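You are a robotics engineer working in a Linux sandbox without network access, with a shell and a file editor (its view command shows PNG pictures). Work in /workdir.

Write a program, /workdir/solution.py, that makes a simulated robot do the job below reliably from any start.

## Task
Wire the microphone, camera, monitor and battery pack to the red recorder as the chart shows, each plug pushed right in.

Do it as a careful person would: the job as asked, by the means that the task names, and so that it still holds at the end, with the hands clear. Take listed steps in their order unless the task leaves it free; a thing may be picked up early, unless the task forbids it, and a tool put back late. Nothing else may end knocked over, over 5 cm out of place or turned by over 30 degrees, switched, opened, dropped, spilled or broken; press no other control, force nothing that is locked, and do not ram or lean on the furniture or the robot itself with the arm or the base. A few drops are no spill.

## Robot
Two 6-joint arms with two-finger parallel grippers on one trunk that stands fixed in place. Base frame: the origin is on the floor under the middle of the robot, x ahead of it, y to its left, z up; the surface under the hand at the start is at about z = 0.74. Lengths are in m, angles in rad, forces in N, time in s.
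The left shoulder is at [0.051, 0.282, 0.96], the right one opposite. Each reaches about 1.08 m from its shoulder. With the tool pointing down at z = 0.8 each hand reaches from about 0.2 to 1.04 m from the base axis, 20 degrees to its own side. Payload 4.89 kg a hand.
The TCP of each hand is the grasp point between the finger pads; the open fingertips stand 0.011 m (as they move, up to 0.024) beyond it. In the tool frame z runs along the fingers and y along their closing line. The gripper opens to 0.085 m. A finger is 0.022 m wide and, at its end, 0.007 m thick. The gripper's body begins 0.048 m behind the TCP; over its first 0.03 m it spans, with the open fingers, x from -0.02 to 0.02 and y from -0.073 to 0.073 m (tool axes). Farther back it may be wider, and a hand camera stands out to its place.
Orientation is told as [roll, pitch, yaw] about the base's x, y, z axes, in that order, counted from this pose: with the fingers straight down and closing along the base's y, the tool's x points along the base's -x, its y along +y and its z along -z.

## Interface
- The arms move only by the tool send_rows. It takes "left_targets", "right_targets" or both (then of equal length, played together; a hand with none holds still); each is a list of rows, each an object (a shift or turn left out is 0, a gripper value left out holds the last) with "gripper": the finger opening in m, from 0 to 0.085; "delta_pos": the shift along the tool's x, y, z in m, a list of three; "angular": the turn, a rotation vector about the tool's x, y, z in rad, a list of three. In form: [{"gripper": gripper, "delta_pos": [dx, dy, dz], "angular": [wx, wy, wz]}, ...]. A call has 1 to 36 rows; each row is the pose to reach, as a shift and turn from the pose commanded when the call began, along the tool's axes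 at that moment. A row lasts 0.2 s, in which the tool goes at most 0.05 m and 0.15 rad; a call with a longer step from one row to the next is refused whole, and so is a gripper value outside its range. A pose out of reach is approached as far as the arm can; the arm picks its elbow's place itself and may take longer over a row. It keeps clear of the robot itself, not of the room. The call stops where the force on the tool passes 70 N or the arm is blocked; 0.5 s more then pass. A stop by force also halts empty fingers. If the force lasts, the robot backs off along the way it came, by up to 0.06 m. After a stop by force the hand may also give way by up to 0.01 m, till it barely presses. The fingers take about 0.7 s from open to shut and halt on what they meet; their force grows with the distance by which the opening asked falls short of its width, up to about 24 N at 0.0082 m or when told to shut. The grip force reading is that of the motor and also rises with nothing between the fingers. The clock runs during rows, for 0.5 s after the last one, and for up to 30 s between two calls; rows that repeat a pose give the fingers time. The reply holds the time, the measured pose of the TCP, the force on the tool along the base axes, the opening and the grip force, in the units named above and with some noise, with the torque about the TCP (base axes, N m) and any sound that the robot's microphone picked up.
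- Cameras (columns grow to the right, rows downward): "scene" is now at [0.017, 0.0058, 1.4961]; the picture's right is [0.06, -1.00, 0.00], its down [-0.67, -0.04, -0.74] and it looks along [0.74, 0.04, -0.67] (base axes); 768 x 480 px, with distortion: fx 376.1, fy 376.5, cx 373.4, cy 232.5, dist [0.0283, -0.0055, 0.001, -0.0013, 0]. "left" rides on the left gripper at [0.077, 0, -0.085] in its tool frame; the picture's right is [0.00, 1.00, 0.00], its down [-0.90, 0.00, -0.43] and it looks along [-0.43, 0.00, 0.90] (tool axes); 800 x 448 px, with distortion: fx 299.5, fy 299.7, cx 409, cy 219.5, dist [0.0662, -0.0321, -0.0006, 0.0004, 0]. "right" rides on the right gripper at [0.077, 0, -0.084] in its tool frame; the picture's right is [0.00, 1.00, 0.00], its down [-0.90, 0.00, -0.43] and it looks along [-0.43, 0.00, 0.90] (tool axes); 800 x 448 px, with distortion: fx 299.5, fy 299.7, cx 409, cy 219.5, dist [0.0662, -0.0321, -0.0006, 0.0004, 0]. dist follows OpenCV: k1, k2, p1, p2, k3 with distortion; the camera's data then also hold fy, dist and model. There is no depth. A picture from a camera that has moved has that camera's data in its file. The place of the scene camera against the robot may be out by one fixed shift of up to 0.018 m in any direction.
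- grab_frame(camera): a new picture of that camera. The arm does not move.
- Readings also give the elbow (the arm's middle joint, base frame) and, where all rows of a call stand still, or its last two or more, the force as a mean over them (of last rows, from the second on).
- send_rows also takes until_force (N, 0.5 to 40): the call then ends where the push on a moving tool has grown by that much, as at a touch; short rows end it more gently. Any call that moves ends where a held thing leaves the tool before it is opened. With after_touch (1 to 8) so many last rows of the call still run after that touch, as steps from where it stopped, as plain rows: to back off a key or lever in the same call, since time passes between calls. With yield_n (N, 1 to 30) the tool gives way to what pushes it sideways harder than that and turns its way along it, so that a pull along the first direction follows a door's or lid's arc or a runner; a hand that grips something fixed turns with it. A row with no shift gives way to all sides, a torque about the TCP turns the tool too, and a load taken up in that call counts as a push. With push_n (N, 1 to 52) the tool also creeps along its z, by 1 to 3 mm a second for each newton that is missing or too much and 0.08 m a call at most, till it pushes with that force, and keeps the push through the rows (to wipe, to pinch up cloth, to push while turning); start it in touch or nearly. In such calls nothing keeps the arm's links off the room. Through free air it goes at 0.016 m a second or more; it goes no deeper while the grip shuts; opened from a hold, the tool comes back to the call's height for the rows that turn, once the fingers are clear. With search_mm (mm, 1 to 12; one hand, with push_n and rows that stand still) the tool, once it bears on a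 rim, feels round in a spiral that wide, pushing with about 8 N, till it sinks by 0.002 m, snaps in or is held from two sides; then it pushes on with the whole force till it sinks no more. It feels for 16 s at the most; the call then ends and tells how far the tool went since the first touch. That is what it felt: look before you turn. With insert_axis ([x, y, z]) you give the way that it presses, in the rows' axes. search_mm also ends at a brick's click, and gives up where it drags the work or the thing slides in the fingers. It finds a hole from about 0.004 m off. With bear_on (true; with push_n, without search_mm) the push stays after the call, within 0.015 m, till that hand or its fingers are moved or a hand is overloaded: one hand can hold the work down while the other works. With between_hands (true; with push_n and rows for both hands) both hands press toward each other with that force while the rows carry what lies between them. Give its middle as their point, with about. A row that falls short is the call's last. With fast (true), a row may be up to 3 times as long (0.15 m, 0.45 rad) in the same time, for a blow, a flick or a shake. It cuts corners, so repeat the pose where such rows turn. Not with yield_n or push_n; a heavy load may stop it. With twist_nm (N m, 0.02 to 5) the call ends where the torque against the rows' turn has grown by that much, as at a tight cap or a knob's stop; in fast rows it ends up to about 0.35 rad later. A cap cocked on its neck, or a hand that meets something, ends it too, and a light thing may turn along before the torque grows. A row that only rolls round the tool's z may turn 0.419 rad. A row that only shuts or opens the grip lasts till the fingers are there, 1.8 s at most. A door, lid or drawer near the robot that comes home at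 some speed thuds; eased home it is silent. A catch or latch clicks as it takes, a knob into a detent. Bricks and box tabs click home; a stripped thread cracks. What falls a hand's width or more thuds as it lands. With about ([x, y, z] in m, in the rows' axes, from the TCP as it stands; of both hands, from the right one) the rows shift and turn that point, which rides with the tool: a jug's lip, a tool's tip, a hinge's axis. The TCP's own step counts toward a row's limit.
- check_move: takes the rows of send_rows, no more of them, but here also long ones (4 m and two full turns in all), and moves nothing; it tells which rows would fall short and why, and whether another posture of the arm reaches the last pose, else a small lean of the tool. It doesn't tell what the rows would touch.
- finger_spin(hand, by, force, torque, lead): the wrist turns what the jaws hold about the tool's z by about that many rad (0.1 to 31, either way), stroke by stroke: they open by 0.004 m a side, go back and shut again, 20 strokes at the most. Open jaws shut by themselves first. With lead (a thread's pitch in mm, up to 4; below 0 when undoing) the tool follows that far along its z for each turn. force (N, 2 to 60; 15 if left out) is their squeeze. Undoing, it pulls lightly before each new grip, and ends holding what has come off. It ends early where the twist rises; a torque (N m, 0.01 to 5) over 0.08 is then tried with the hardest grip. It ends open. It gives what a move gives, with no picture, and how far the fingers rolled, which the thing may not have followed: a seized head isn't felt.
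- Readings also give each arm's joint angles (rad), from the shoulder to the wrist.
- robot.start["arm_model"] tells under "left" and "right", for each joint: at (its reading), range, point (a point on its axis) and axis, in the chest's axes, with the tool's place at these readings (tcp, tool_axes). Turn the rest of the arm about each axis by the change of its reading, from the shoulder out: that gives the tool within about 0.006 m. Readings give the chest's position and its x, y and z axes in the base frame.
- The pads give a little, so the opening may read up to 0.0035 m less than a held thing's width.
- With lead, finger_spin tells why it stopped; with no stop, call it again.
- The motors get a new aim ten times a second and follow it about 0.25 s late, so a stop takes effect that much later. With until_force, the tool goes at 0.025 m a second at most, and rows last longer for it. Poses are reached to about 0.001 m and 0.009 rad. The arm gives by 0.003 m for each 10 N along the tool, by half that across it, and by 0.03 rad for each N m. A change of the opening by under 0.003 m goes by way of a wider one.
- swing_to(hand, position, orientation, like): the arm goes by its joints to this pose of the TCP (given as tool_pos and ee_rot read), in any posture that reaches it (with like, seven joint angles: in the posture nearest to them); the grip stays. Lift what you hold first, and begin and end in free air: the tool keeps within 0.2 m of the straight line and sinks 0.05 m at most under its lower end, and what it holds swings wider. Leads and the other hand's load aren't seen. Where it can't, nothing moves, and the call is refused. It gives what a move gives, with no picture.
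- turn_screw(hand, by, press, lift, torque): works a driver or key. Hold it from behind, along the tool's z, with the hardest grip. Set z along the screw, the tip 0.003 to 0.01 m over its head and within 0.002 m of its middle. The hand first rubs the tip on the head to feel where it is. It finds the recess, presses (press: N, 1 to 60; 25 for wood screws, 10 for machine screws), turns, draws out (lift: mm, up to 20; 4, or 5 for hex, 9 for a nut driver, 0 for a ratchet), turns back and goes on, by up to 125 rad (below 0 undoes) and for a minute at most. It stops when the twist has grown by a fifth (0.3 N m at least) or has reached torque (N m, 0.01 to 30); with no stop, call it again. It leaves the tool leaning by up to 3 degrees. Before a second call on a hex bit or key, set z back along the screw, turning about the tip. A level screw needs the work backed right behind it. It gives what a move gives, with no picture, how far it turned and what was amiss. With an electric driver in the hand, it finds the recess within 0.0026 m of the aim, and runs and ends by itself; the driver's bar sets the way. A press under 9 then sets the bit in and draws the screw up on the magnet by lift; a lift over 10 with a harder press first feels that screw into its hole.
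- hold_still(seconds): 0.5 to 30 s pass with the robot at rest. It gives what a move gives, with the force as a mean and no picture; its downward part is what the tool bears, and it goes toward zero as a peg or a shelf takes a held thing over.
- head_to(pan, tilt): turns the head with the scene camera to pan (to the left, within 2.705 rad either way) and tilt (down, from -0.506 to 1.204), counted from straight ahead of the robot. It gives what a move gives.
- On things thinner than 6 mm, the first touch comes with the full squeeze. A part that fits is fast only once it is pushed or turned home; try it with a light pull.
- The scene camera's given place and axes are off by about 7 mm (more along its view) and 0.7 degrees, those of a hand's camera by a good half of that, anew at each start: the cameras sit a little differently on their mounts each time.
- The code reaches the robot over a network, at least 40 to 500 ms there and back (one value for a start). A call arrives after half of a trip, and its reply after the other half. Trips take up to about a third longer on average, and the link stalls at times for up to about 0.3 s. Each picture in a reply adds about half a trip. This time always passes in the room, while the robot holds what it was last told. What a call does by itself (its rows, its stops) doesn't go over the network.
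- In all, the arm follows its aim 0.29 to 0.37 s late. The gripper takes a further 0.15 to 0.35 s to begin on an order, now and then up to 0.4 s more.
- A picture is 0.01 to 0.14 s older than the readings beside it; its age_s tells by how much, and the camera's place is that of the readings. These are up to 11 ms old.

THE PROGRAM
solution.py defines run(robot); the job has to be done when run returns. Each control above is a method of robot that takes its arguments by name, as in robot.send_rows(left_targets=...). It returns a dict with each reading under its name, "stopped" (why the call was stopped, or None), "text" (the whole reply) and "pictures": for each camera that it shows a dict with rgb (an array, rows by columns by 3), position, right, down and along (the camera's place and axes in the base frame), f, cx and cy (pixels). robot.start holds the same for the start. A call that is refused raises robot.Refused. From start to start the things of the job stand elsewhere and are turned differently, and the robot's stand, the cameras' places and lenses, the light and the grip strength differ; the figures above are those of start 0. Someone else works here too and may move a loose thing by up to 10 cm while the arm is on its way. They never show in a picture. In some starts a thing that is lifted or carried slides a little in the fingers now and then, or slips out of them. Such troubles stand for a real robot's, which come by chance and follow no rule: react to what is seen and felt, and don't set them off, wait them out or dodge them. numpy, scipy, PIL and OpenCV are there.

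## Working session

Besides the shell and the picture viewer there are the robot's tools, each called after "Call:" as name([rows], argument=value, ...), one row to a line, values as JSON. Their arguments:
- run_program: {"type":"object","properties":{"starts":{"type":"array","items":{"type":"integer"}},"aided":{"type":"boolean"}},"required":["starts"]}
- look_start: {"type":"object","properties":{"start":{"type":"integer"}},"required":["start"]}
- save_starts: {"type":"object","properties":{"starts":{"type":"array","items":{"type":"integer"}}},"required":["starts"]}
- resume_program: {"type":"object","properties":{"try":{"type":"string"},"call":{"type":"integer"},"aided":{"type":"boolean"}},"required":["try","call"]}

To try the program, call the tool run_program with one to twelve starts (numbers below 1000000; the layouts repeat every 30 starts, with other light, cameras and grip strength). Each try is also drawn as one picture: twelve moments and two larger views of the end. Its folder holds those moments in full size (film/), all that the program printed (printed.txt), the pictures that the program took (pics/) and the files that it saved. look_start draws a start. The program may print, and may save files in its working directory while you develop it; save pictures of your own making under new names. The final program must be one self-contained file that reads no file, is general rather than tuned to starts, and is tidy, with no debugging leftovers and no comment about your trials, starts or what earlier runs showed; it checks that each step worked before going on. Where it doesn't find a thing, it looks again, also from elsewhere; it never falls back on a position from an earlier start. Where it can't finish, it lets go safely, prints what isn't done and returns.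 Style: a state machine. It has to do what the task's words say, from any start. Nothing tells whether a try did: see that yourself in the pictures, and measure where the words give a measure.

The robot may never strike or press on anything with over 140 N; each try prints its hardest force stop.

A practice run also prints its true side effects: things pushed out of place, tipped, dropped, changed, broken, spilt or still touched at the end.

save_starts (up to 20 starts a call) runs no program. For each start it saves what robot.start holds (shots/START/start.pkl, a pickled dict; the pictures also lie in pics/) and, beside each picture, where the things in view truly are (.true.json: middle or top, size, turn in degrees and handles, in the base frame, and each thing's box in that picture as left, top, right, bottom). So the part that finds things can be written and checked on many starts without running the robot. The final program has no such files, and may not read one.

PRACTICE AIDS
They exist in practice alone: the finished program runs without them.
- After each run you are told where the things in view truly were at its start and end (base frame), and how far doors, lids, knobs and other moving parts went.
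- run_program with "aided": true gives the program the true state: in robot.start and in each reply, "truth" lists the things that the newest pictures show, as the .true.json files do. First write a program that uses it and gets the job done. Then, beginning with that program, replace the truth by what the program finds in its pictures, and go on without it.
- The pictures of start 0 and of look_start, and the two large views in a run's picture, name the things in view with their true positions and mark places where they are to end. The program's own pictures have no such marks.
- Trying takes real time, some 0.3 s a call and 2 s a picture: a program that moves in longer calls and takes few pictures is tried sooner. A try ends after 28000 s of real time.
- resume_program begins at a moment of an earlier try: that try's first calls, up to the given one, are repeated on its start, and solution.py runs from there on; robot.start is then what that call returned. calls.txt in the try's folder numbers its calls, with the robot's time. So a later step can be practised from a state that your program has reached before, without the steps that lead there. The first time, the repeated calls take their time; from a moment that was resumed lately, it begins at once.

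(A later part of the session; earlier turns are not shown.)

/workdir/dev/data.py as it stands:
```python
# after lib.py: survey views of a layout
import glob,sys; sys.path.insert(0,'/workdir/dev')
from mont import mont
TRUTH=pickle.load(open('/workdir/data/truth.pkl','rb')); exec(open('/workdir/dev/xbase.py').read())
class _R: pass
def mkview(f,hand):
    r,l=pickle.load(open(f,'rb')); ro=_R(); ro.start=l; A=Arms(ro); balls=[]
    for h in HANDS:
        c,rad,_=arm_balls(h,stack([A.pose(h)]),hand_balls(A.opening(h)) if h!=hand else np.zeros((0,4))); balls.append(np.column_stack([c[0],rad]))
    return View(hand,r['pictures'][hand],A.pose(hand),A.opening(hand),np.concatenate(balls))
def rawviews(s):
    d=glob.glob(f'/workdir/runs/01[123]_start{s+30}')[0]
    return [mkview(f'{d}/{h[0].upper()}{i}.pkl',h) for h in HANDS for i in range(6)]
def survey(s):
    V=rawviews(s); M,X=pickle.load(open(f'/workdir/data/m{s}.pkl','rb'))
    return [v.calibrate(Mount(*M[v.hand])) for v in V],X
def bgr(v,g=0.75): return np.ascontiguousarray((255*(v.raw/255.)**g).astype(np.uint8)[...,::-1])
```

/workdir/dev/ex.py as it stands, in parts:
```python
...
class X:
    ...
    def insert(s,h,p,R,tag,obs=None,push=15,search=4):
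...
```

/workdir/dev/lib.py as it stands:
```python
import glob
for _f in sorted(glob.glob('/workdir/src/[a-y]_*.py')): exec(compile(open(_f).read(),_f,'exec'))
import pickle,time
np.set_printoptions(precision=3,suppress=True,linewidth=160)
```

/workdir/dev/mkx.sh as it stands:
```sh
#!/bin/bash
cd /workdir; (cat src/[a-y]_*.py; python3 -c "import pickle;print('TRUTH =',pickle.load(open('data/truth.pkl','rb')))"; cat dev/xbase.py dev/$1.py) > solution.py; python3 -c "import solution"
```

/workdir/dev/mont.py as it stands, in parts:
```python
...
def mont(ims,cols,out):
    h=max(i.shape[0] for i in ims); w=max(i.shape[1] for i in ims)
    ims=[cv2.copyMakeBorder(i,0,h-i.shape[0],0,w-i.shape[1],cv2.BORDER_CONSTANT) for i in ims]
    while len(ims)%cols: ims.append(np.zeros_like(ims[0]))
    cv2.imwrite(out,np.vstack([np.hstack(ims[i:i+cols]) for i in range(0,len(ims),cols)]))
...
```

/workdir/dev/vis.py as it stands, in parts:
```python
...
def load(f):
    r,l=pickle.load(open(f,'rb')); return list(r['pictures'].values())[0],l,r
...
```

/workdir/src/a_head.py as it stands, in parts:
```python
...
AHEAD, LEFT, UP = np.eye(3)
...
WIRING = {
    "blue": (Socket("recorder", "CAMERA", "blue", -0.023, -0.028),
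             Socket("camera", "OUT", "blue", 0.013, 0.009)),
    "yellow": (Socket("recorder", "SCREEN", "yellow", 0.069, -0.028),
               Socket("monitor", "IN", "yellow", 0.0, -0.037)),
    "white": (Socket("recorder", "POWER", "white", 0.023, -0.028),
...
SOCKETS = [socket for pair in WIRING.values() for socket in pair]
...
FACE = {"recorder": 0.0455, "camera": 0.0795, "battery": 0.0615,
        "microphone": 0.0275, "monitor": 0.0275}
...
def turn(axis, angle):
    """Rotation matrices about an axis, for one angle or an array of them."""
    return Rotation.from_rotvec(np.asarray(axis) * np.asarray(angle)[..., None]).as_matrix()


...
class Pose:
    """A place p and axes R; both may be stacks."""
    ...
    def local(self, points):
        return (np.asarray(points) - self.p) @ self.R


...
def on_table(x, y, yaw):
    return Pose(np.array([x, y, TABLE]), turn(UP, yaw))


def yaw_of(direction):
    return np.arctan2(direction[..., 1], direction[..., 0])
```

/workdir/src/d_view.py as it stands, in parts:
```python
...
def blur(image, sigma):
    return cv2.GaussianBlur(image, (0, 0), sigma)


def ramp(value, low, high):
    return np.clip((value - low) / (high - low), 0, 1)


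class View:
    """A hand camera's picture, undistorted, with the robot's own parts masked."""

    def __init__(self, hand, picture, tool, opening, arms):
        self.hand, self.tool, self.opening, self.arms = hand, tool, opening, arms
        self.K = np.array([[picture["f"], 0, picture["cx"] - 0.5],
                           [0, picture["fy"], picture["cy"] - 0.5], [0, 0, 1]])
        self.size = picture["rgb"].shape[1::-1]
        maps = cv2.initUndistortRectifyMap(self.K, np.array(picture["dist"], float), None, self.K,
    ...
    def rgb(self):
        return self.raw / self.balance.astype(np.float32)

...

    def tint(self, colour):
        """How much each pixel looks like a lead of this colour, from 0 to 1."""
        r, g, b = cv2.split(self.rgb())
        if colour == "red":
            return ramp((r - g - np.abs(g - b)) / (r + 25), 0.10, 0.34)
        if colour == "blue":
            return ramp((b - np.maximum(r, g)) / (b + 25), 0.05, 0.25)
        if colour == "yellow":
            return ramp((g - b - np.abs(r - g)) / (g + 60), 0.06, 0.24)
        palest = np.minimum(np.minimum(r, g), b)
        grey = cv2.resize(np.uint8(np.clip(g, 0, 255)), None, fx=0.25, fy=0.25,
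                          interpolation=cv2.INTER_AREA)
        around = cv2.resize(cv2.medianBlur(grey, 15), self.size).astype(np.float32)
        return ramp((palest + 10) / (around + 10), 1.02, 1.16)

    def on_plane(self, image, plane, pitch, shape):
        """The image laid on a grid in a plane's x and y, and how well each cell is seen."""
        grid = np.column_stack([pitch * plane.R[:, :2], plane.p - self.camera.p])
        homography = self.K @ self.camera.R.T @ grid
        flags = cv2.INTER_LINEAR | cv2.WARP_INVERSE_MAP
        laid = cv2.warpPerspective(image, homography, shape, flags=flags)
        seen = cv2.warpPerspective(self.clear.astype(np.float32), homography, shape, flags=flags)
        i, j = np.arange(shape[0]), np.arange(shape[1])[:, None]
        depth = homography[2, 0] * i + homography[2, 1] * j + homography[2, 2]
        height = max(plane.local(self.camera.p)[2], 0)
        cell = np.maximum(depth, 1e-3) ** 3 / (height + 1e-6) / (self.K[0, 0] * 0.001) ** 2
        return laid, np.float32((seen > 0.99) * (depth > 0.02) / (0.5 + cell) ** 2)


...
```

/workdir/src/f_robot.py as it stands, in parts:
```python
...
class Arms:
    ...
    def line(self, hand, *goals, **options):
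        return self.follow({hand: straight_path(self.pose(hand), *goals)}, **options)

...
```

```bash
cd /workdir; cat dev/x6.py; cat dev/chart1.py; cat dev/sv.py; cat dev/mont.py dev/show2.py dev/fake.py
```

```text
BOTH={6,9,11,17,19,21,23,24,26}
INSIDE={2:'right',12:'left',13:'right',14:'right',16:'right',25:'right',27:'right',29:'right'}
def reachable(h,tip,R,least=0):
    base=ARM_BASE*mirror(h); d=unit((np.asarray(tip)-base)*[1,1,0])
    Rs=turn(np.cross(d,UP),np.radians(np.arange(least,66,3.)))@R; P=Pose(tip-FINGERTIP*Rs[...,2],Rs)
    return P[np.argmax(np.minimum(Posture(h,P.p,Rs[...,2]).room,0.012))]
def low(P,z):
    return P.shifted(UP*(TABLE+z+0.002+0.011*abs(P.R[2,0])+0.0135*abs(P.R[2,1])-(P.p+FINGERTIP*P.R[:,2])[2]))
LE=np.radians(np.array(list(itertools.product(range(-48,49,6),range(-48,49,6),range(-90,91,15))),float))
def orient(h,tip,R,obstacles,last,z):
    Rs=Rotation.from_rotvec(LE*[1,1,0]).as_matrix()@turn(UP,LE[:,2])@R
    tips=np.tile([*tip,0.],(len(Rs),1)); tips[:,2]=TABLE+z+0.002+0.011*np.abs(Rs[:,2,0])+0.0135*np.abs(Rs[:,2,1])
    P=Pose(tips-FINGERTIP*Rs[...,2],Rs); c,r,rm=arm_balls(h,P,np.delete(hand_balls(0.013),FINGER_BALLS,0)); gap=obstacles.clearance(c,r)
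    cost=3*np.hypot(LE[:,0],LE[:,1])+np.abs(LE[:,2])+0.5*angle_between(Rs,last.R)+np.exp(np.minimum(-(gap-0.008)/0.006,8))+np.exp(np.minimum(-(rm-0.004)/0.002,8))
    k=np.argmin(cost)
    if gap[k]<0.005 or rm[k]<0.003: print('tight',tip,gap[k],rm[k])
    return P[k]
def run(robot):
    A=XA(robot); s=layout_of(robot); t=TRUTH[s]; kind=LEADS['red']
    dev,ch,room,table,chart=true_boxes(t); x0,y0=chart.p[:2]
    obs=lambda k:Obstacles(dev+ch+room+[table],A.other(k))
    A.follow({k:straight_path(A.pose(k),tilted(k,[0.58,0.36,1.03],0,0,0)) for k in HANDS},0.0)
    def reds(n):
        r=A.snap('scene',n); print(n,[(np.round((np.array(x['centre'])-[x0,y0,.74])*1000).tolist()) for x in r['truth'] if x['name']=='red plug'])
    def take(h,pitch=90):
        plug=true_plug(t,'red'+h[0].upper())
        G,g,op=xgrasps(plug,kind,range(60,121,10),range(-20,21,10),range(-30,31,5))
        c,r,rm=arm_balls(h,G,hand_balls(op)); gap=Obstacles(dev+ch+room).clearance(c,r)
        cost=np.abs(g[:,0]-pitch)/20+np.abs(g[:,1])/5+np.abs(g[:,2])/3+100*(rm<0.004)+100*(gap<0.002)+3*np.exp(-gap/0.01)+2*g[:,3]
        k=np.argmin(cost); G=G[k]
        pre=G.shifted(-0.03*G.R[:,2]); A.go(h,pre,hand_balls(op),obs(h),op)
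        A.line_exactly(h,G.shifted(-0.006*G.R[:,2])); A.line(h,G,until_force=4)
        if g[k,2]: A.grip(h,kind.width+0.004); A.line(h,G.shifted(-0.006*UP),until_force=3)
        w=A.grip(h,0); ws=[w]
        for _ in range(2):
            if w<0.0136: break
            A.grip(h,0.0165); A.line(h,A.pose(h).shifted(0.005*G.R[:,2]),until_force=5); w=A.grip(h,0); ws.append(w)
        print(s,h,'grasp',g[k],gap[k].round(3),rm[k].round(3),'w',ws)
        A.line(h,A.pose(h).shifted(0.001*UP))
        return plug.R@turn(LEFT,-np.radians(g[k,0]))@turn(UP,g[k,3]*np.pi)
    tip=lambda h:A.pose(h).p+FINGERTIP*A.pose(h).R[:,2]
    def pull(h,goal,step=0.04):
        p0=A.pose(h); m=int(np.ceil(np.linalg.norm(goal.p-p0.p)/step)); path=straight_path(p0,goal); o=OTHER[h]
        for i in range(1,m+1):
            st=A.line(h,path[int(40*i/m)],pace=0.35)
            print('  ',((tip(h)-[x0,y0,.74])*1000).round(),'F',A.force(h).round(),'o',A.force(o).round(),round(A.opening(h)*1000),round(A.opening(o)*1000),'STOP' if st else '')
            if np.linalg.norm(A.force(h))>32 or A.opening(h)<0.005: return False
        return True
    b='left' if s in BOTH else INSIDE[s]; a=OTHER[b]; sb=SIDE[b]; sa=-sb
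    Rb=take(b)
    if s in BOTH:
        Ra=take(a,110); home=A.pose(b)
        A.line(b,home.shifted([0,y0+sb*0.232-tip(b)[1],0]),until_force=3)
        Rq=lambda d:turn(UP,sa*np.radians(d))@Ra
        for x,y,z,d in ((-0.015,0.25,0,25),(-0.038,0.225,0,70),(-0.040,0.195,0,105),(-0.036,0.16,0,125),(-0.034,0.12,0.01,135),(-0.034,0.07,0.01,135)):
            if not pull(a,orient(a,[x0+x,y0+sa*y],Rq(d),obs(a),A.pose(a),z)): break
        reds('s0')
        A.line(a,orient(a,[x0-0.035,y0+sa*0.2],Rq(40),obs(a),A.pose(a),0.004),pace=0.6); A.grip(a,0.027)
        A.line(a,A.pose(a).shifted(-0.05*A.pose(a).R[:,2])); A.grip(a,0)
    q=np.array(list(itertools.product(np.arange(-0.03,0.13,0.015),np.radians(np.arange(25,61,5)),np.radians(np.arange(-30,31,10)),np.arange(4)*np.pi/2)))
    pt=chart_panel(chart).points(np.column_stack([sb*q[:,0],0.04+0*q[:,0],0*q[:,0]]))
    Z=np.column_stack([np.sin(q[:,1])*np.cos(q[:,2]),np.sin(q[:,1])*np.sin(q[:,2]),-np.cos(q[:,1])])
    Hs=Pose(pt-FINGERTIP*Z,frame(Z,-AHEAD)@turn(UP,q[:,3]))
    c,r,rm=arm_balls(a,Hs,np.delete(hand_balls(0),FINGER_BALLS,0)); gap=obs(a).clearance(c,r)
    k=np.argmin(20*q[:,0]+Z[:,2]+100*(rm<0.018)+3*np.exp(-gap/0.01)+np.abs(Z[:,1]-0.3*sb)); hold=Hs[k]; axis=Z[k]; print('hold',q[k],gap[k].round(3),rm[k].round(3))
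    A.go(a,hold.shifted(-0.04*axis),hand_balls(0),obs(a),0.0)
    A.line(a,hold.shifted(0.012*axis),until_force=6)
    print('press',A.pose(a).p-hold.p,A.force(a)); reds('s1')
    if s in BOTH: A.line(b,home,pace=0.4)
    for x,y,z,d in ((-0.02,0.25,0,15),(-0.05,0.235,0,45),(-0.07,0.20,0.004,70),(-0.11,0.14,0.03,80),(-0.16,0.07,0.07,80),(-0.24,0.01,0.09,80),(-0.32,-0.05,0.10,80),(-0.40,-0.11,0.10,80)):
        P=orient(b,[x0+x,y0+sb*y],turn(UP,sb*np.radians(d))@Rb,obs(b),A.pose(b),z)
        if not pull(b,P,0.06): break
    reds('s2')
    A.line(a,A.pose(a).shifted(-0.06*axis)); A.go(a,tilted(a,[0.58,0.36,1.03],0,0,0),hand_balls(0),obs(a),0.0)
    A.line(b,*[orient(b,[x0+x,y0+sb*y],Rb,obs(b),A.pose(b),z) for x,y,z in ((-0.15,0.15,0.14),(-0.025,0.27,0.05),(-0.025,0.27,0))],pace=0.6); A.grip(b,0.027)
    A.line(b,A.pose(b).shifted(-0.05*A.pose(b).R[:,2])); A.go(b,tilted(b,[0.58,0.36,1.03],0,0,0),hand_balls(0.03),obs(b),0.0)
    reds('s3')
src=open('dev/chart0.py').read(); exec(src[:src.index('ims=[]')])
out={}
for s in range(30):
    V,T=pickle.load(open(f'data/cal{s}.pkl','rb')); X=cloud(V)
    X=X[(X[:,2]>0.78)&(X[:,0]>0.92)&(np.abs(X[:,1]+0.03)<0.26)]
    A=np.column_stack([np.ones(len(X)),X[:,1]]); b=X[:,0]-(X[:,2]-0.74)*np.tan(np.pi/6)
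    r=least_squares(lambda c:A@c-b,[np.median(b),0],loss='cauchy',f_scale=0.002); c=r.x
    eu=-unit([c[1],1,0]); ev=-(np.array([0,0,1])*np.cos(np.pi/6)+0.5*np.cross([0,0,1],eu))
    prof=0
    for v in V:
        im=rect(v,[c[0],0,0.74],eu,ev,-0.3,0.3,-0.112,-0.096,0.001).astype(float)
        prof=prof+(((im[...,1]-im[...,0])/(im[...,1]+20))>0.45).sum(0)
    t=np.zeros(160); t[3:27]=1; t[132:156]=1; t[27:132]=0.45; t-=0.3
    k=np.argmax(np.correlate(prof,t)); u=-0.3+0.001*(k+3+12+79)
    o=np.array([c[0],0,0.74])+u*eu; out[s]=(o[0],o[1],np.arctan2(eu[1],eu[0]))
    print(s,o[:2].round(3)*1000,round(np.degrees(out[s][2]),1),[(t['centre'][0],t['centre'][1]) for t in T if t['name']=='red plug'])
pickle.dump(out,open('data/charts.pkl','wb'))
VIEWS=[([0.68,0.28,1.02],E(0,0,0)),([0.78,0.20,1.0],E(0,0,75)),([0.80,0.14,1.0],E(-25,0,0)),([0.87,0.24,1.0],E(0,-25,-35)),([0.82,0.32,1.0],E(0,0,-80)),([0.66,0.32,1.0],E(0,22,-20))]
def run(robot):
    b=Bot(robot); t0=time.time()
    for i,(p,R) in enumerate(VIEWS):
        p=np.array(p); b.cmd={h:b.pose(h) for h in ('left','right')}
        move2(b,{'left':(p,R),'right':(MIR@p,MIR@R@MIR)},g=0.0,still=1)
        b.snap('left',f'L{i}'); b.snap('right',f'R{i}')
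    print('T %.0f %.0f'%(t0%10000,time.time()%10000))
import cv2,sys,numpy as np
def mont(ims,cols,out):
    h=max(i.shape[0] for i in ims); w=max(i.shape[1] for i in ims)
    ims=[cv2.copyMakeBorder(i,0,h-i.shape[0],0,w-i.shape[1],cv2.BORDER_CONSTANT) for i in ims]
    while len(ims)%cols: ims.append(np.zeros_like(ims[0]))
    cv2.imwrite(out,np.vstack([np.hstack(ims[i:i+cols]) for i in range(0,len(ims),cols)]))
if __name__=='__main__':
    ims=[]
    for f in sys.argv[3:]:
        im=cv2.imread(f); cv2.putText(im,f.split('/')[-1],(5,20),0,0.6,(0,255,0),1); ims.append(im)
    mont(ims,int(sys.argv[2]),sys.argv[1])
import sys,glob; sys.path.insert(0,'/workdir/dev')
from vis import *; from mont import mont
ims=[]
for n in sys.argv[2:]:
    d,f=n.split('/'); d=sorted(glob.glob(f'/workdir/runs/*{d}'))[-1]
    p=load(f'{d}/{f}.pkl')[0]; im=p['rgb'][...,::-1]
    im=(255*(im/255.)**0.75).astype(np.uint8)
    if im.shape[0]==480: im=cv2.resize(im[100:324,190:590],None,fx=2,fy=2,interpolation=cv2.INTER_CUBIC)
    im=np.ascontiguousarray(im); cv2.putText(im,n,(5,20),0,0.6,(0,255,0),1); ims.append(im)
mont(ims,int(sys.argv[1]),'/workdir/view/a.png')
import sys,pickle,numpy as np; sys.path.insert(0,'/workdir')
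import solution as S
from scipy.spatial.transform import Rotation as Rot
class Fake:
    class Refused(Exception): pass
    def __init__(s,n): s.start=pickle.load(open(f'/workdir/shots/{n}/start.pkl','rb')); s.cur=dict(s.start); s.t=0
    def send_rows(s,**kw):
        c=dict(s.cur,stopped=None)
        for h in S.HANDS:
            rows=kw.get(h+'_targets')
            if not rows: continue
            assert len(rows)<=36
            R=Rot.from_euler('xyz',c[h+'_ee_rot']).as_matrix()@S.FINGERS_DOWN; p=np.array(c[h+'_tool_pos']); lp=np.zeros(3); lr=Rot.identity()
            for r in rows:
                dp=np.array(r.get('delta_pos',[0,0,0])); dr=Rot.from_rotvec(r.get('angular',[0,0,0]))
                assert np.linalg.norm(dp-lp)<=0.05 and (lr.inv()*dr).magnitude()<=0.15,(dp,lp,(lr.inv()*dr).magnitude()); lp,lr=dp,dr
                if 'gripper' in r: c[h+'_gripper_width']=max(r['gripper'],0.013)
            c[h+'_tool_pos']=list(p+R@lp); c[h+'_ee_rot']=list(Rot.from_matrix(R@lr.as_matrix()@S.FINGERS_DOWN.T).as_euler('xyz'))
        s.t+=0.2*len(rows or kw.get('left_targets'))+0.9; s.cur=c; return c
    def grab_frame(s,camera): return {"truth":[]}
if __name__=='__main__':
    import os,time; os.makedirs('/tmp/f',exist_ok=True); os.chdir('/tmp/f')
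    for n in sys.argv[1:]:
        t=time.time(); r=Fake(int(n)); S.run(r); print('sim',r.t,'cpu',time.time()-t)
```

```bash
cd /workdir; cat > dev/v1.py <<'E'
exec(open('dev/lib.py').read()); exec(open('dev/data.py').read())
s=int(sys.argv[1]); V,X=survey(s)
ims=[bgr(v) for v in V]
rows=[np.hstack([cv2.resize(i,None,fx=0.62,fy=0.62,interpolation=cv2.INTER_AREA) for i in ims[k:k+3]]) for k in range(0,12,3)]
cv2.imwrite('view/a.png',np.vstack(rows))
print(TRUTH[s])
E
python3 dev/v1.py 0
```

```text
{'redL': (0.925, 0.255, 0.746, 0.0), 'redR': (0.925, -0.265, 0.746, 0.0), 'blueL': (0.789, 0.225, 0.746, 4.0), 'blueR': (0.82, -0.219, 0.746, 4.0), 'whiteL': (0.855, 0.223, 0.746, 0.0), 'whiteR': (0.855, -0.233, 0.746, 0.0), 'yellowL': (0.893, 0.252, 0.746, 0.0), 'yellowR': (0.89, -0.263, 0.746, 0.0), 'camera': (0.676, 0.225, -109.0), 'battery': (0.721, -0.269, -97.0), 'microphone': (0.815, 0.376, -97.0), 'recorder': (0.734, -0.029, -99.0), 'monitor': (0.878, -0.394, -92.0), 'key': (0.6528, 0.2483, 1.0691, 0.5793, -0.2145, 1.0395), 'chart': (0.9394, -0.004, -91.8)}
```

View /workdir/view/a.png

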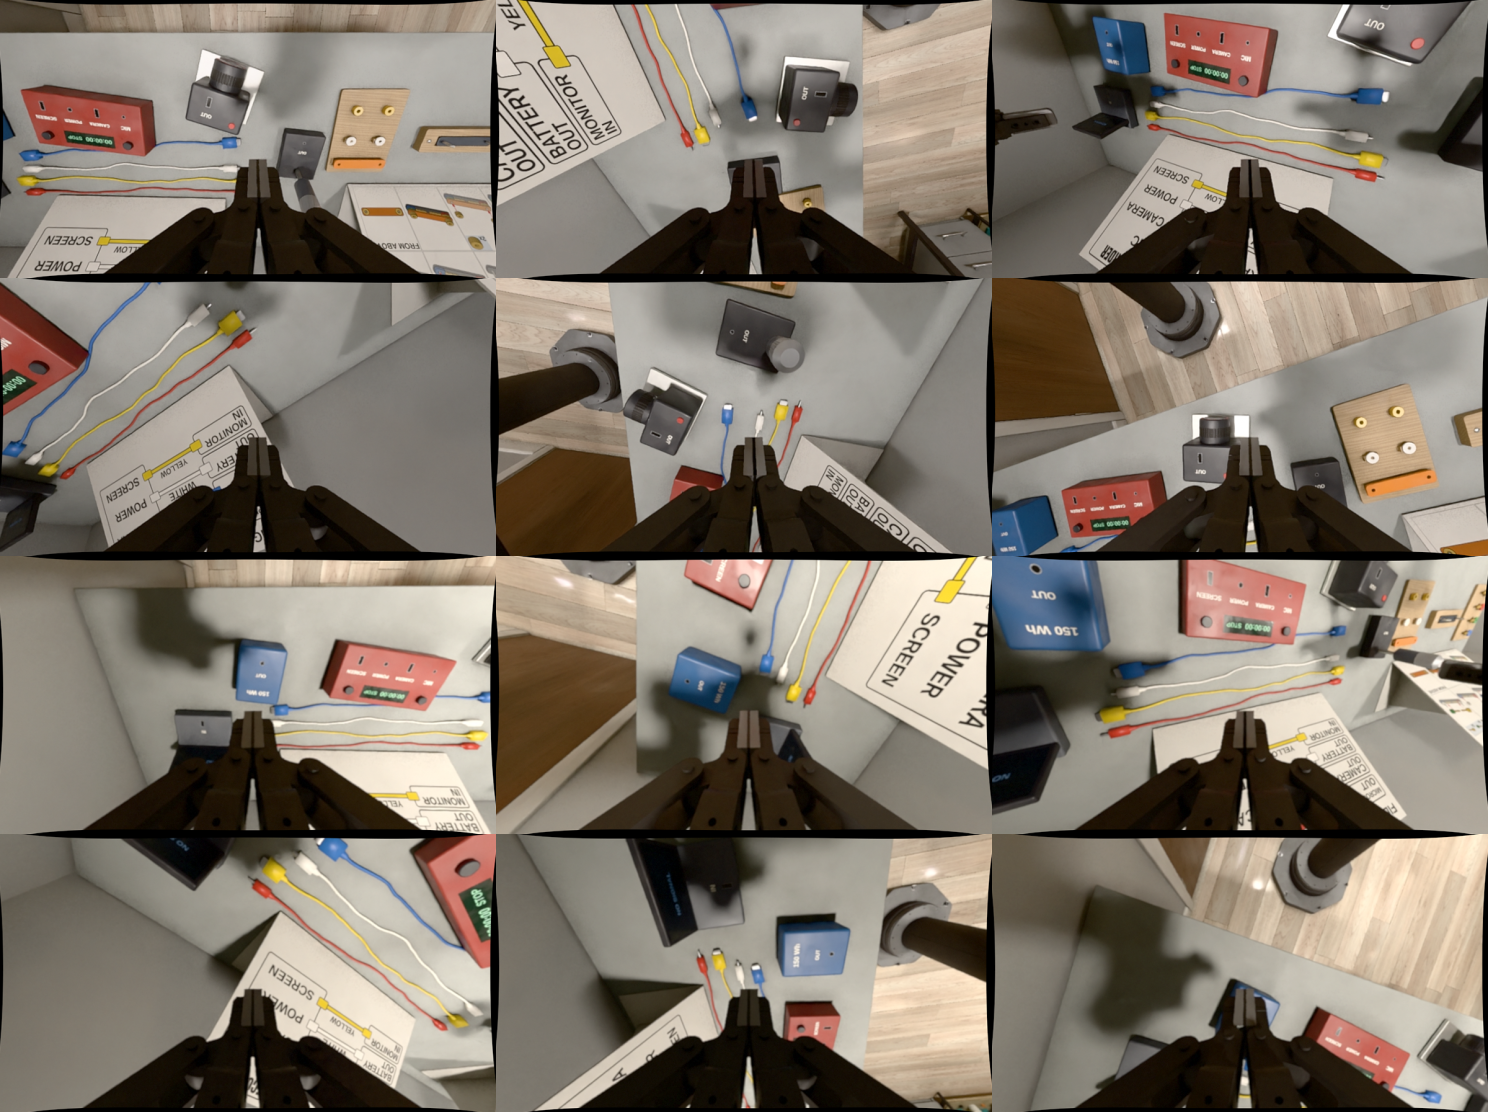

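```bash
cd /workdir; cat > dev/v2.py <<'E'
import pickle,cv2,numpy as np,sys
sys.path.insert(0,'dev')
from mont import mont
m=pickle.load(open('data/mean.pkl','rb'))
ims=[]
for k,v in m.items():
    v=np.array(v); print(k,v.shape,v.dtype,v.max())
    im=np.ascontiguousarray((255*(np.clip(v,0,255)/255.)**0.7).astype(np.uint8))
    h,w=im.shape[:2]
    for i in range(-120,121,20):
        cv2.line(im,(w//2+2*i,0),(w//2+2*i,6),(0,255,0)); cv2.line(im,(0,h//2+2*i),(6,h//2+2*i),(0,255,0))
    ims.append(im)
mont(ims,3,'view/a.png')
E
python3 dev/v2.py
```

```text
recorder (300, 440, 3) float32 1.4513664
camera (300, 440, 3) float32 1.3054543
battery (300, 440, 3) float32 1.2081096
microphone (300, 440, 3) float32 1.1048373
monitor (300, 440, 3) float32 0.8157538
```

```bash
cd /workdir; sed -i 's|np.clip(v,0,255)/255.|np.clip(v/1.3,0,1)|' dev/v2.py; python3 dev/v2.py
```

```text
recorder (300, 440, 3) float32 1.4513664
camera (300, 440, 3) float32 1.3054543
battery (300, 440, 3) float32 1.2081096
microphone (300, 440, 3) float32 1.1048373
monitor (300, 440, 3) float32 0.8157538
```

View /workdir/view/a.png

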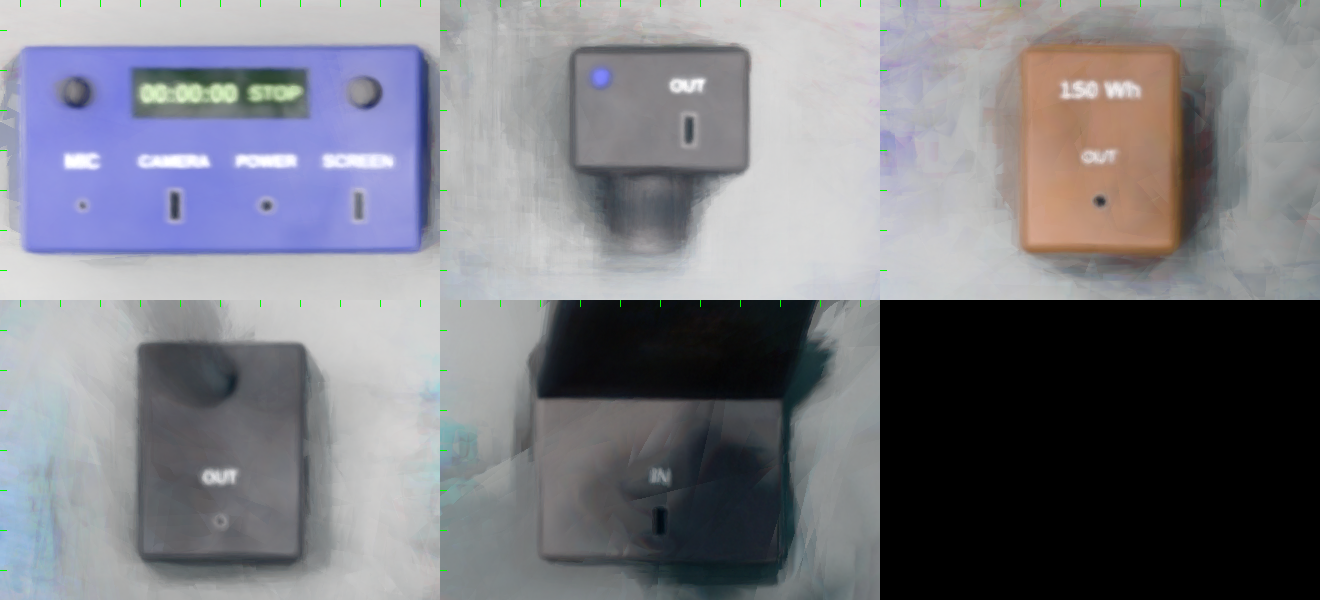

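```bash
cd /workdir; python3 - <<'E'
import re
s=open('src/a_head.py').read()
s=s.replace('"CAMERA", "blue", -0.023, -0.028','"CAMERA", "blue", -0.023, -0.028').replace('"blue", 0.013, 0.009','"blue", 0.0145, 0.010').replace('"yellow", 0.0, -0.037','"yellow", 0.0, -0.036')
open('src/a_head.py','w').write(s)
E
cat > src/e1_devices.py <<'E'
# ---------------------------------------------------------- finding the devices

# Each face as patches (u0, u1, v0, v1 in mm, shade): first its outline, then its
# labels and other marks.  The sockets are added from the wiring.
PATCHES = {
    "recorder": [(-100, 100, -52, 52, 0), (-44, 44, 16, 41, -0.8), (-39, 40, 25, 32, 0.3),
                 (-78, -60, -9, -2, 0.7), (-40, -5, -8.5, -2.5, 0.7), (8, 39, -8.5, -2.5, 0.7),
                 (52, 87, -8.5, -2.5, 0.7)],
    "camera": [(-45, 44.5, -11, 52, 0), (5, 23, 28.5, 35.5, 0.9), (-35, -25, 32, 42, 0.3)],
    "battery": [(-40, 40, -52, 52, 0), (-9, 9, -7, 0, 0.7), (-20, 20, 26, 34, 0.7)],
    "microphone": [(-42, 42, -55, 55, 0), (-9, 9, -17, -10, 0.9)],
    "monitor": [(-62, 62, -55, 25, 0), (-5, 5, -17, -9, 0.9)],
}
PAINT = {"recorder": "red", "battery": "blue"}


def face_features(logs, pitch):
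    """Small light and dark marks, and the direction of edges, in an image of log colours."""
    sharp = blur(logs, max(0.0008 / pitch, 0.5))
    marks = np.mean(sharp - blur(logs, 0.005 / pitch), -1)
    gx, gy = (cv2.Sobel(sharp, -1, *d, scale=0.001 / pitch / 8) for d in ((1, 0), (0, 1)))
    edges = np.dstack([np.mean(gx * gx - gy * gy, -1), np.mean(2 * gx * gy, -1)])
    strength = np.mean(gx * gx + gy * gy, -1, keepdims=True)
    return np.dstack([np.tanh(marks / 0.2), edges / (strength + 0.04 ** 2)])


def face_pattern(name, angle, pitch, cells):
    """What face_features and the paint should show round a device turned by an angle."""
    shade = np.full((961, 961), 0.7, np.float32)
    patches = list(PATCHES[name])
    for socket in SOCKETS:
        if socket.device == name:
            u, v = 1000 * socket.u, 1000 * socket.v
            a, b = {"red": (1.7, 1.7), "white": (2.7, 2.7)}.get(socket.colour, (2.3, 6.8))
            patches += [(u - a - 1.5, u + a + 1.5, v - b - 1.5, v + b + 1.5, 0.4),
                        (u - a, u + a, v - b, v + b, -0.8)]
    for *corners, value in patches:
        u0, u1, v0, v1 = np.round(480 + 4 * np.array(corners)).astype(int)
        shade[v0:v1 + 1, u0:u1 + 1] = value
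    matrix = cv2.getRotationMatrix2D((480, 480), -np.degrees(angle), 0.00025 / pitch)
    matrix[:, 2] += cells - 480
    laid = cv2.warpAffine(blur(shade, 0.4 * pitch / 0.00025), matrix, (2 * cells + 1,) * 2,
                          borderValue=0.7)
    pattern = face_features(np.dstack([laid] * 3), pitch)
    grid = 1000 * pitch * (np.dstack(np.indices(laid.shape)[::-1]) - cells) @ turn(UP, angle)[:2, :2]
    u0, u1, v0, v1, _ = patches[0]
    depth = np.min([grid[..., 0] - u0, u1 - grid[..., 0], grid[..., 1] - v0, v1 - grid[..., 1]], 0)
    pattern[..., 0] *= 2 * ramp(depth, 6, 10)
    return np.float32(np.dstack([pattern, 0.1 * (depth > 0)]))


def match_device(views, name, guess, reach, turns, pitch):
    """The best pose within a reach of a guess, and how well it fits, from 0 to about 1."""
    cells = int((max(np.abs(PATCHES[name][0])) * 0.00115 + 0.025) / pitch)
    half = cells + int(reach / pitch)
    plane = guess @ Pose(np.array([-half * pitch, -half * pitch, FACE[name]]), np.eye(3))
    total, weights = 0, 1e-3
    for view in views:
        laid, weight = view.on_plane(view.rgb(), plane, pitch, (2 * half + 1,) * 2)
        weight = cv2.erode(weight, np.ones((int(0.004 / pitch) * 2 + 1,) * 2))[..., None]
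        paint = tint(laid, PAINT[name]) if name in PAINT else ramp(-laid.max(-1), -110, -70)
        features = np.dstack([face_features(np.log(laid + 8), pitch), paint])
        total, weights = total + weight * features, weights + weight
    seen = np.float32(total / weights)
    scores = []
    for angle in turns:
        pattern = face_pattern(name, angle, pitch, cells)
        scores.append(cv2.matchTemplate(seen, pattern, cv2.TM_CCORR) / np.sum(pattern ** 2))
    scores = np.array(scores)
    k, j, i = peak(scores)
    shift = pitch * np.array([i + cells - half, j + cells - half, 0])
    return guess @ Pose(shift, turn(UP, np.interp(k, range(len(turns)), turns))), scores.max()


def peak(scores):
    """Where an array is highest, to a fraction of a cell."""
    best = np.array(np.unravel_index(np.argmax(scores), scores.shape))
    place = best.astype(float)
    for axis, step in enumerate(np.eye(scores.ndim, dtype=int)):
        if 0 < best[axis] < scores.shape[axis] - 1:
            a, b, c = (scores[tuple(best + k * step)] for k in (-1, 0, 1))
            place[axis] += (c - a) / (2 * (2 * b - a - c) + 1e-12)
    return place


def find_device(views, name, guess, reach, swing):
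    """Search coarsely within a reach and a swing of a guess, then settle the pose finely."""
    pose, _ = match_device(views, name, guess, reach, np.arange(-swing, swing + 0.01, 0.05), 0.002)
    return match_device(views, name, pose, 0.005, np.linspace(-0.06, 0.06, 9), 0.0006)


E
python3 - <<'E'
s=open('/workdir/src/d_view.py').read()
old=s[s.index('    def tint(self, colour):'):s.index('    def on_plane(')]
s=s.replace(old,'')
new='''def tint(rgb, colour):
    """How much each pixel looks like a lead of this colour, from 0 to 1."""
    r, g, b = cv2.split(rgb)
    if colour == "red":
        return ramp((r - g - np.abs(g - b)) / (r + 25), 0.10, 0.34)
    if colour == "blue":
        return ramp((b - np.maximum(r, g)) / (b + 25), 0.05, 0.25)
    if colour == "yellow":
        return ramp((g - b - np.abs(r - g)) / (g + 60), 0.06, 0.24)
    palest = np.minimum(np.minimum(r, g), b)
    grey = cv2.resize(np.uint8(np.clip(g, 0, 255)), None, fx=0.25, fy=0.25,
                      interpolation=cv2.INTER_AREA)
    around = cv2.resize(cv2.medianBlur(grey, 15), g.shape[::-1]).astype(np.float32)
    return ramp((palest + 10) / (around + 10), 1.02, 1.16)


class View:'''
s=s.replace('class View:',new)
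open('/workdir/src/d_view.py','w').write(s)
E
sed -i "s|src/\[a-y\]_\*.py|src/[a-y]*_*.py|" dev/lib.py dev/mkx.sh
cat > dev/d1.py <<'E'
exec(open('dev/lib.py').read()); exec(open('dev/data.py').read())
out={}
for s in map(int,sys.argv[1:]):
    V,X=survey(s); t0=time.process_time(); line=f'{s:2d} '
    for n in FACE:
        P,sc=find_device(V,n,on_table(0.83,-0.03,-np.pi/2),0.52,0.9); out[s,n]=(P.p[0],P.p[1],yaw_of(P.R[:,0]),sc)
        if n in TRUTH[s]:
            t=TRUTH[s][n]; e=on_table(t[0],t[1],np.radians(t[2])).local(P.p)*1000; line+=f'| {n[:3]} {sc:.2f} {e[0]:5.1f} {e[1]:5.1f} {np.degrees(yaw_of(P.R[:,0]))-t[2]:4.1f} '
        else: line+=f'| {n[:3]} {sc:.2f} {P.p[:2]} {np.degrees(yaw_of(P.R[:,0])):.0f}'
    print(line,f'{time.process_time()-t0:.1f}s',flush=True)
E
python3 dev/d1.py 0 1 2
```

```text
 0 | rec 0.57   0.6  -1.0  0.4 | cam 0.61   1.0  -0.5 -0.1 | bat 0.65   0.6  -0.2 -0.1 | mic 0.89   0.3  -1.5  0.1 | mon 0.88   0.1  -0.2 -0.2  71.7s
 1 | rec 0.54  -1.6  -0.4  0.2 | cam 0.55  -1.5  -0.1  0.9 | bat 0.58  -1.2   0.8  0.0 | mic 0.85  -1.0   0.3 -0.8 | mon 0.83  -0.9   0.2  0.9  66.8s
 2 | rec 0.42   0.3  -1.4  0.5 | cam 0.48   0.3  -0.2  0.6 | bat 0.59   0.3  -0.8 -0.4 | mic 0.84   0.5  -0.8 -0.4 | mon 0.94 [ 0.894 -0.514] -117 68.7s
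```

```bash
cd /workdir; cat > dev/p1.py <<'E'
exec(open('dev/lib.py').read()); exec(open('dev/data.py').read())
import cProfile,pstats
V,X=survey(0)
cProfile.run("find_device(V,'recorder',on_table(0.83,-0.03,-np.pi/2),0.52,0.9);find_device(V,'monitor',on_table(0.83,-0.03,-np.pi/2),0.52,0.9)",'/tmp/p'); pstats.Stats('/tmp/p').sort_stats('tottime').print_stats(14)
print(cv2.getNumThreads())
E
python3 dev/p1.py | tail -24
```

```text
         27589 function calls in 31.563 seconds

   Ordered by: internal time
   List reduced from 97 to 14 due to restriction <14>

   ncalls  tottime  percall  cumtime  percall filename:lineno(function)
       92   18.051    0.196   18.051    0.196 {matchTemplate}
      772    3.093    0.004    3.093    0.004 {method 'reduce' of 'numpy.ufunc' objects}
      372    2.879    0.008    2.879    0.008 {GaussianBlur}
      140    1.452    0.010    6.835    0.049 /workdir/src/e1_devices.py:17(face_features)
       96    1.233    0.013    1.233    0.013 {warpPerspective}
        4    0.795    0.199   31.549    7.887 /workdir/src/e1_devices.py:52(match_device)
       48    0.734    0.015    2.001    0.042 /workdir/src/d_view.py:88(on_plane)
      280    0.351    0.001    0.351    0.001 {Sobel}
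       92    0.334    0.004    3.756    0.041 /workdir/src/e1_devices.py:27(face_pattern)
       48    0.330    0.007    0.335    0.007 /workdir/src/d_view.py:77(rgb)
       92    0.209    0.002    0.209    0.002 {warpAffine}
      940    0.152    0.000    0.152    0.000 {built-in method numpy.array}


2
```

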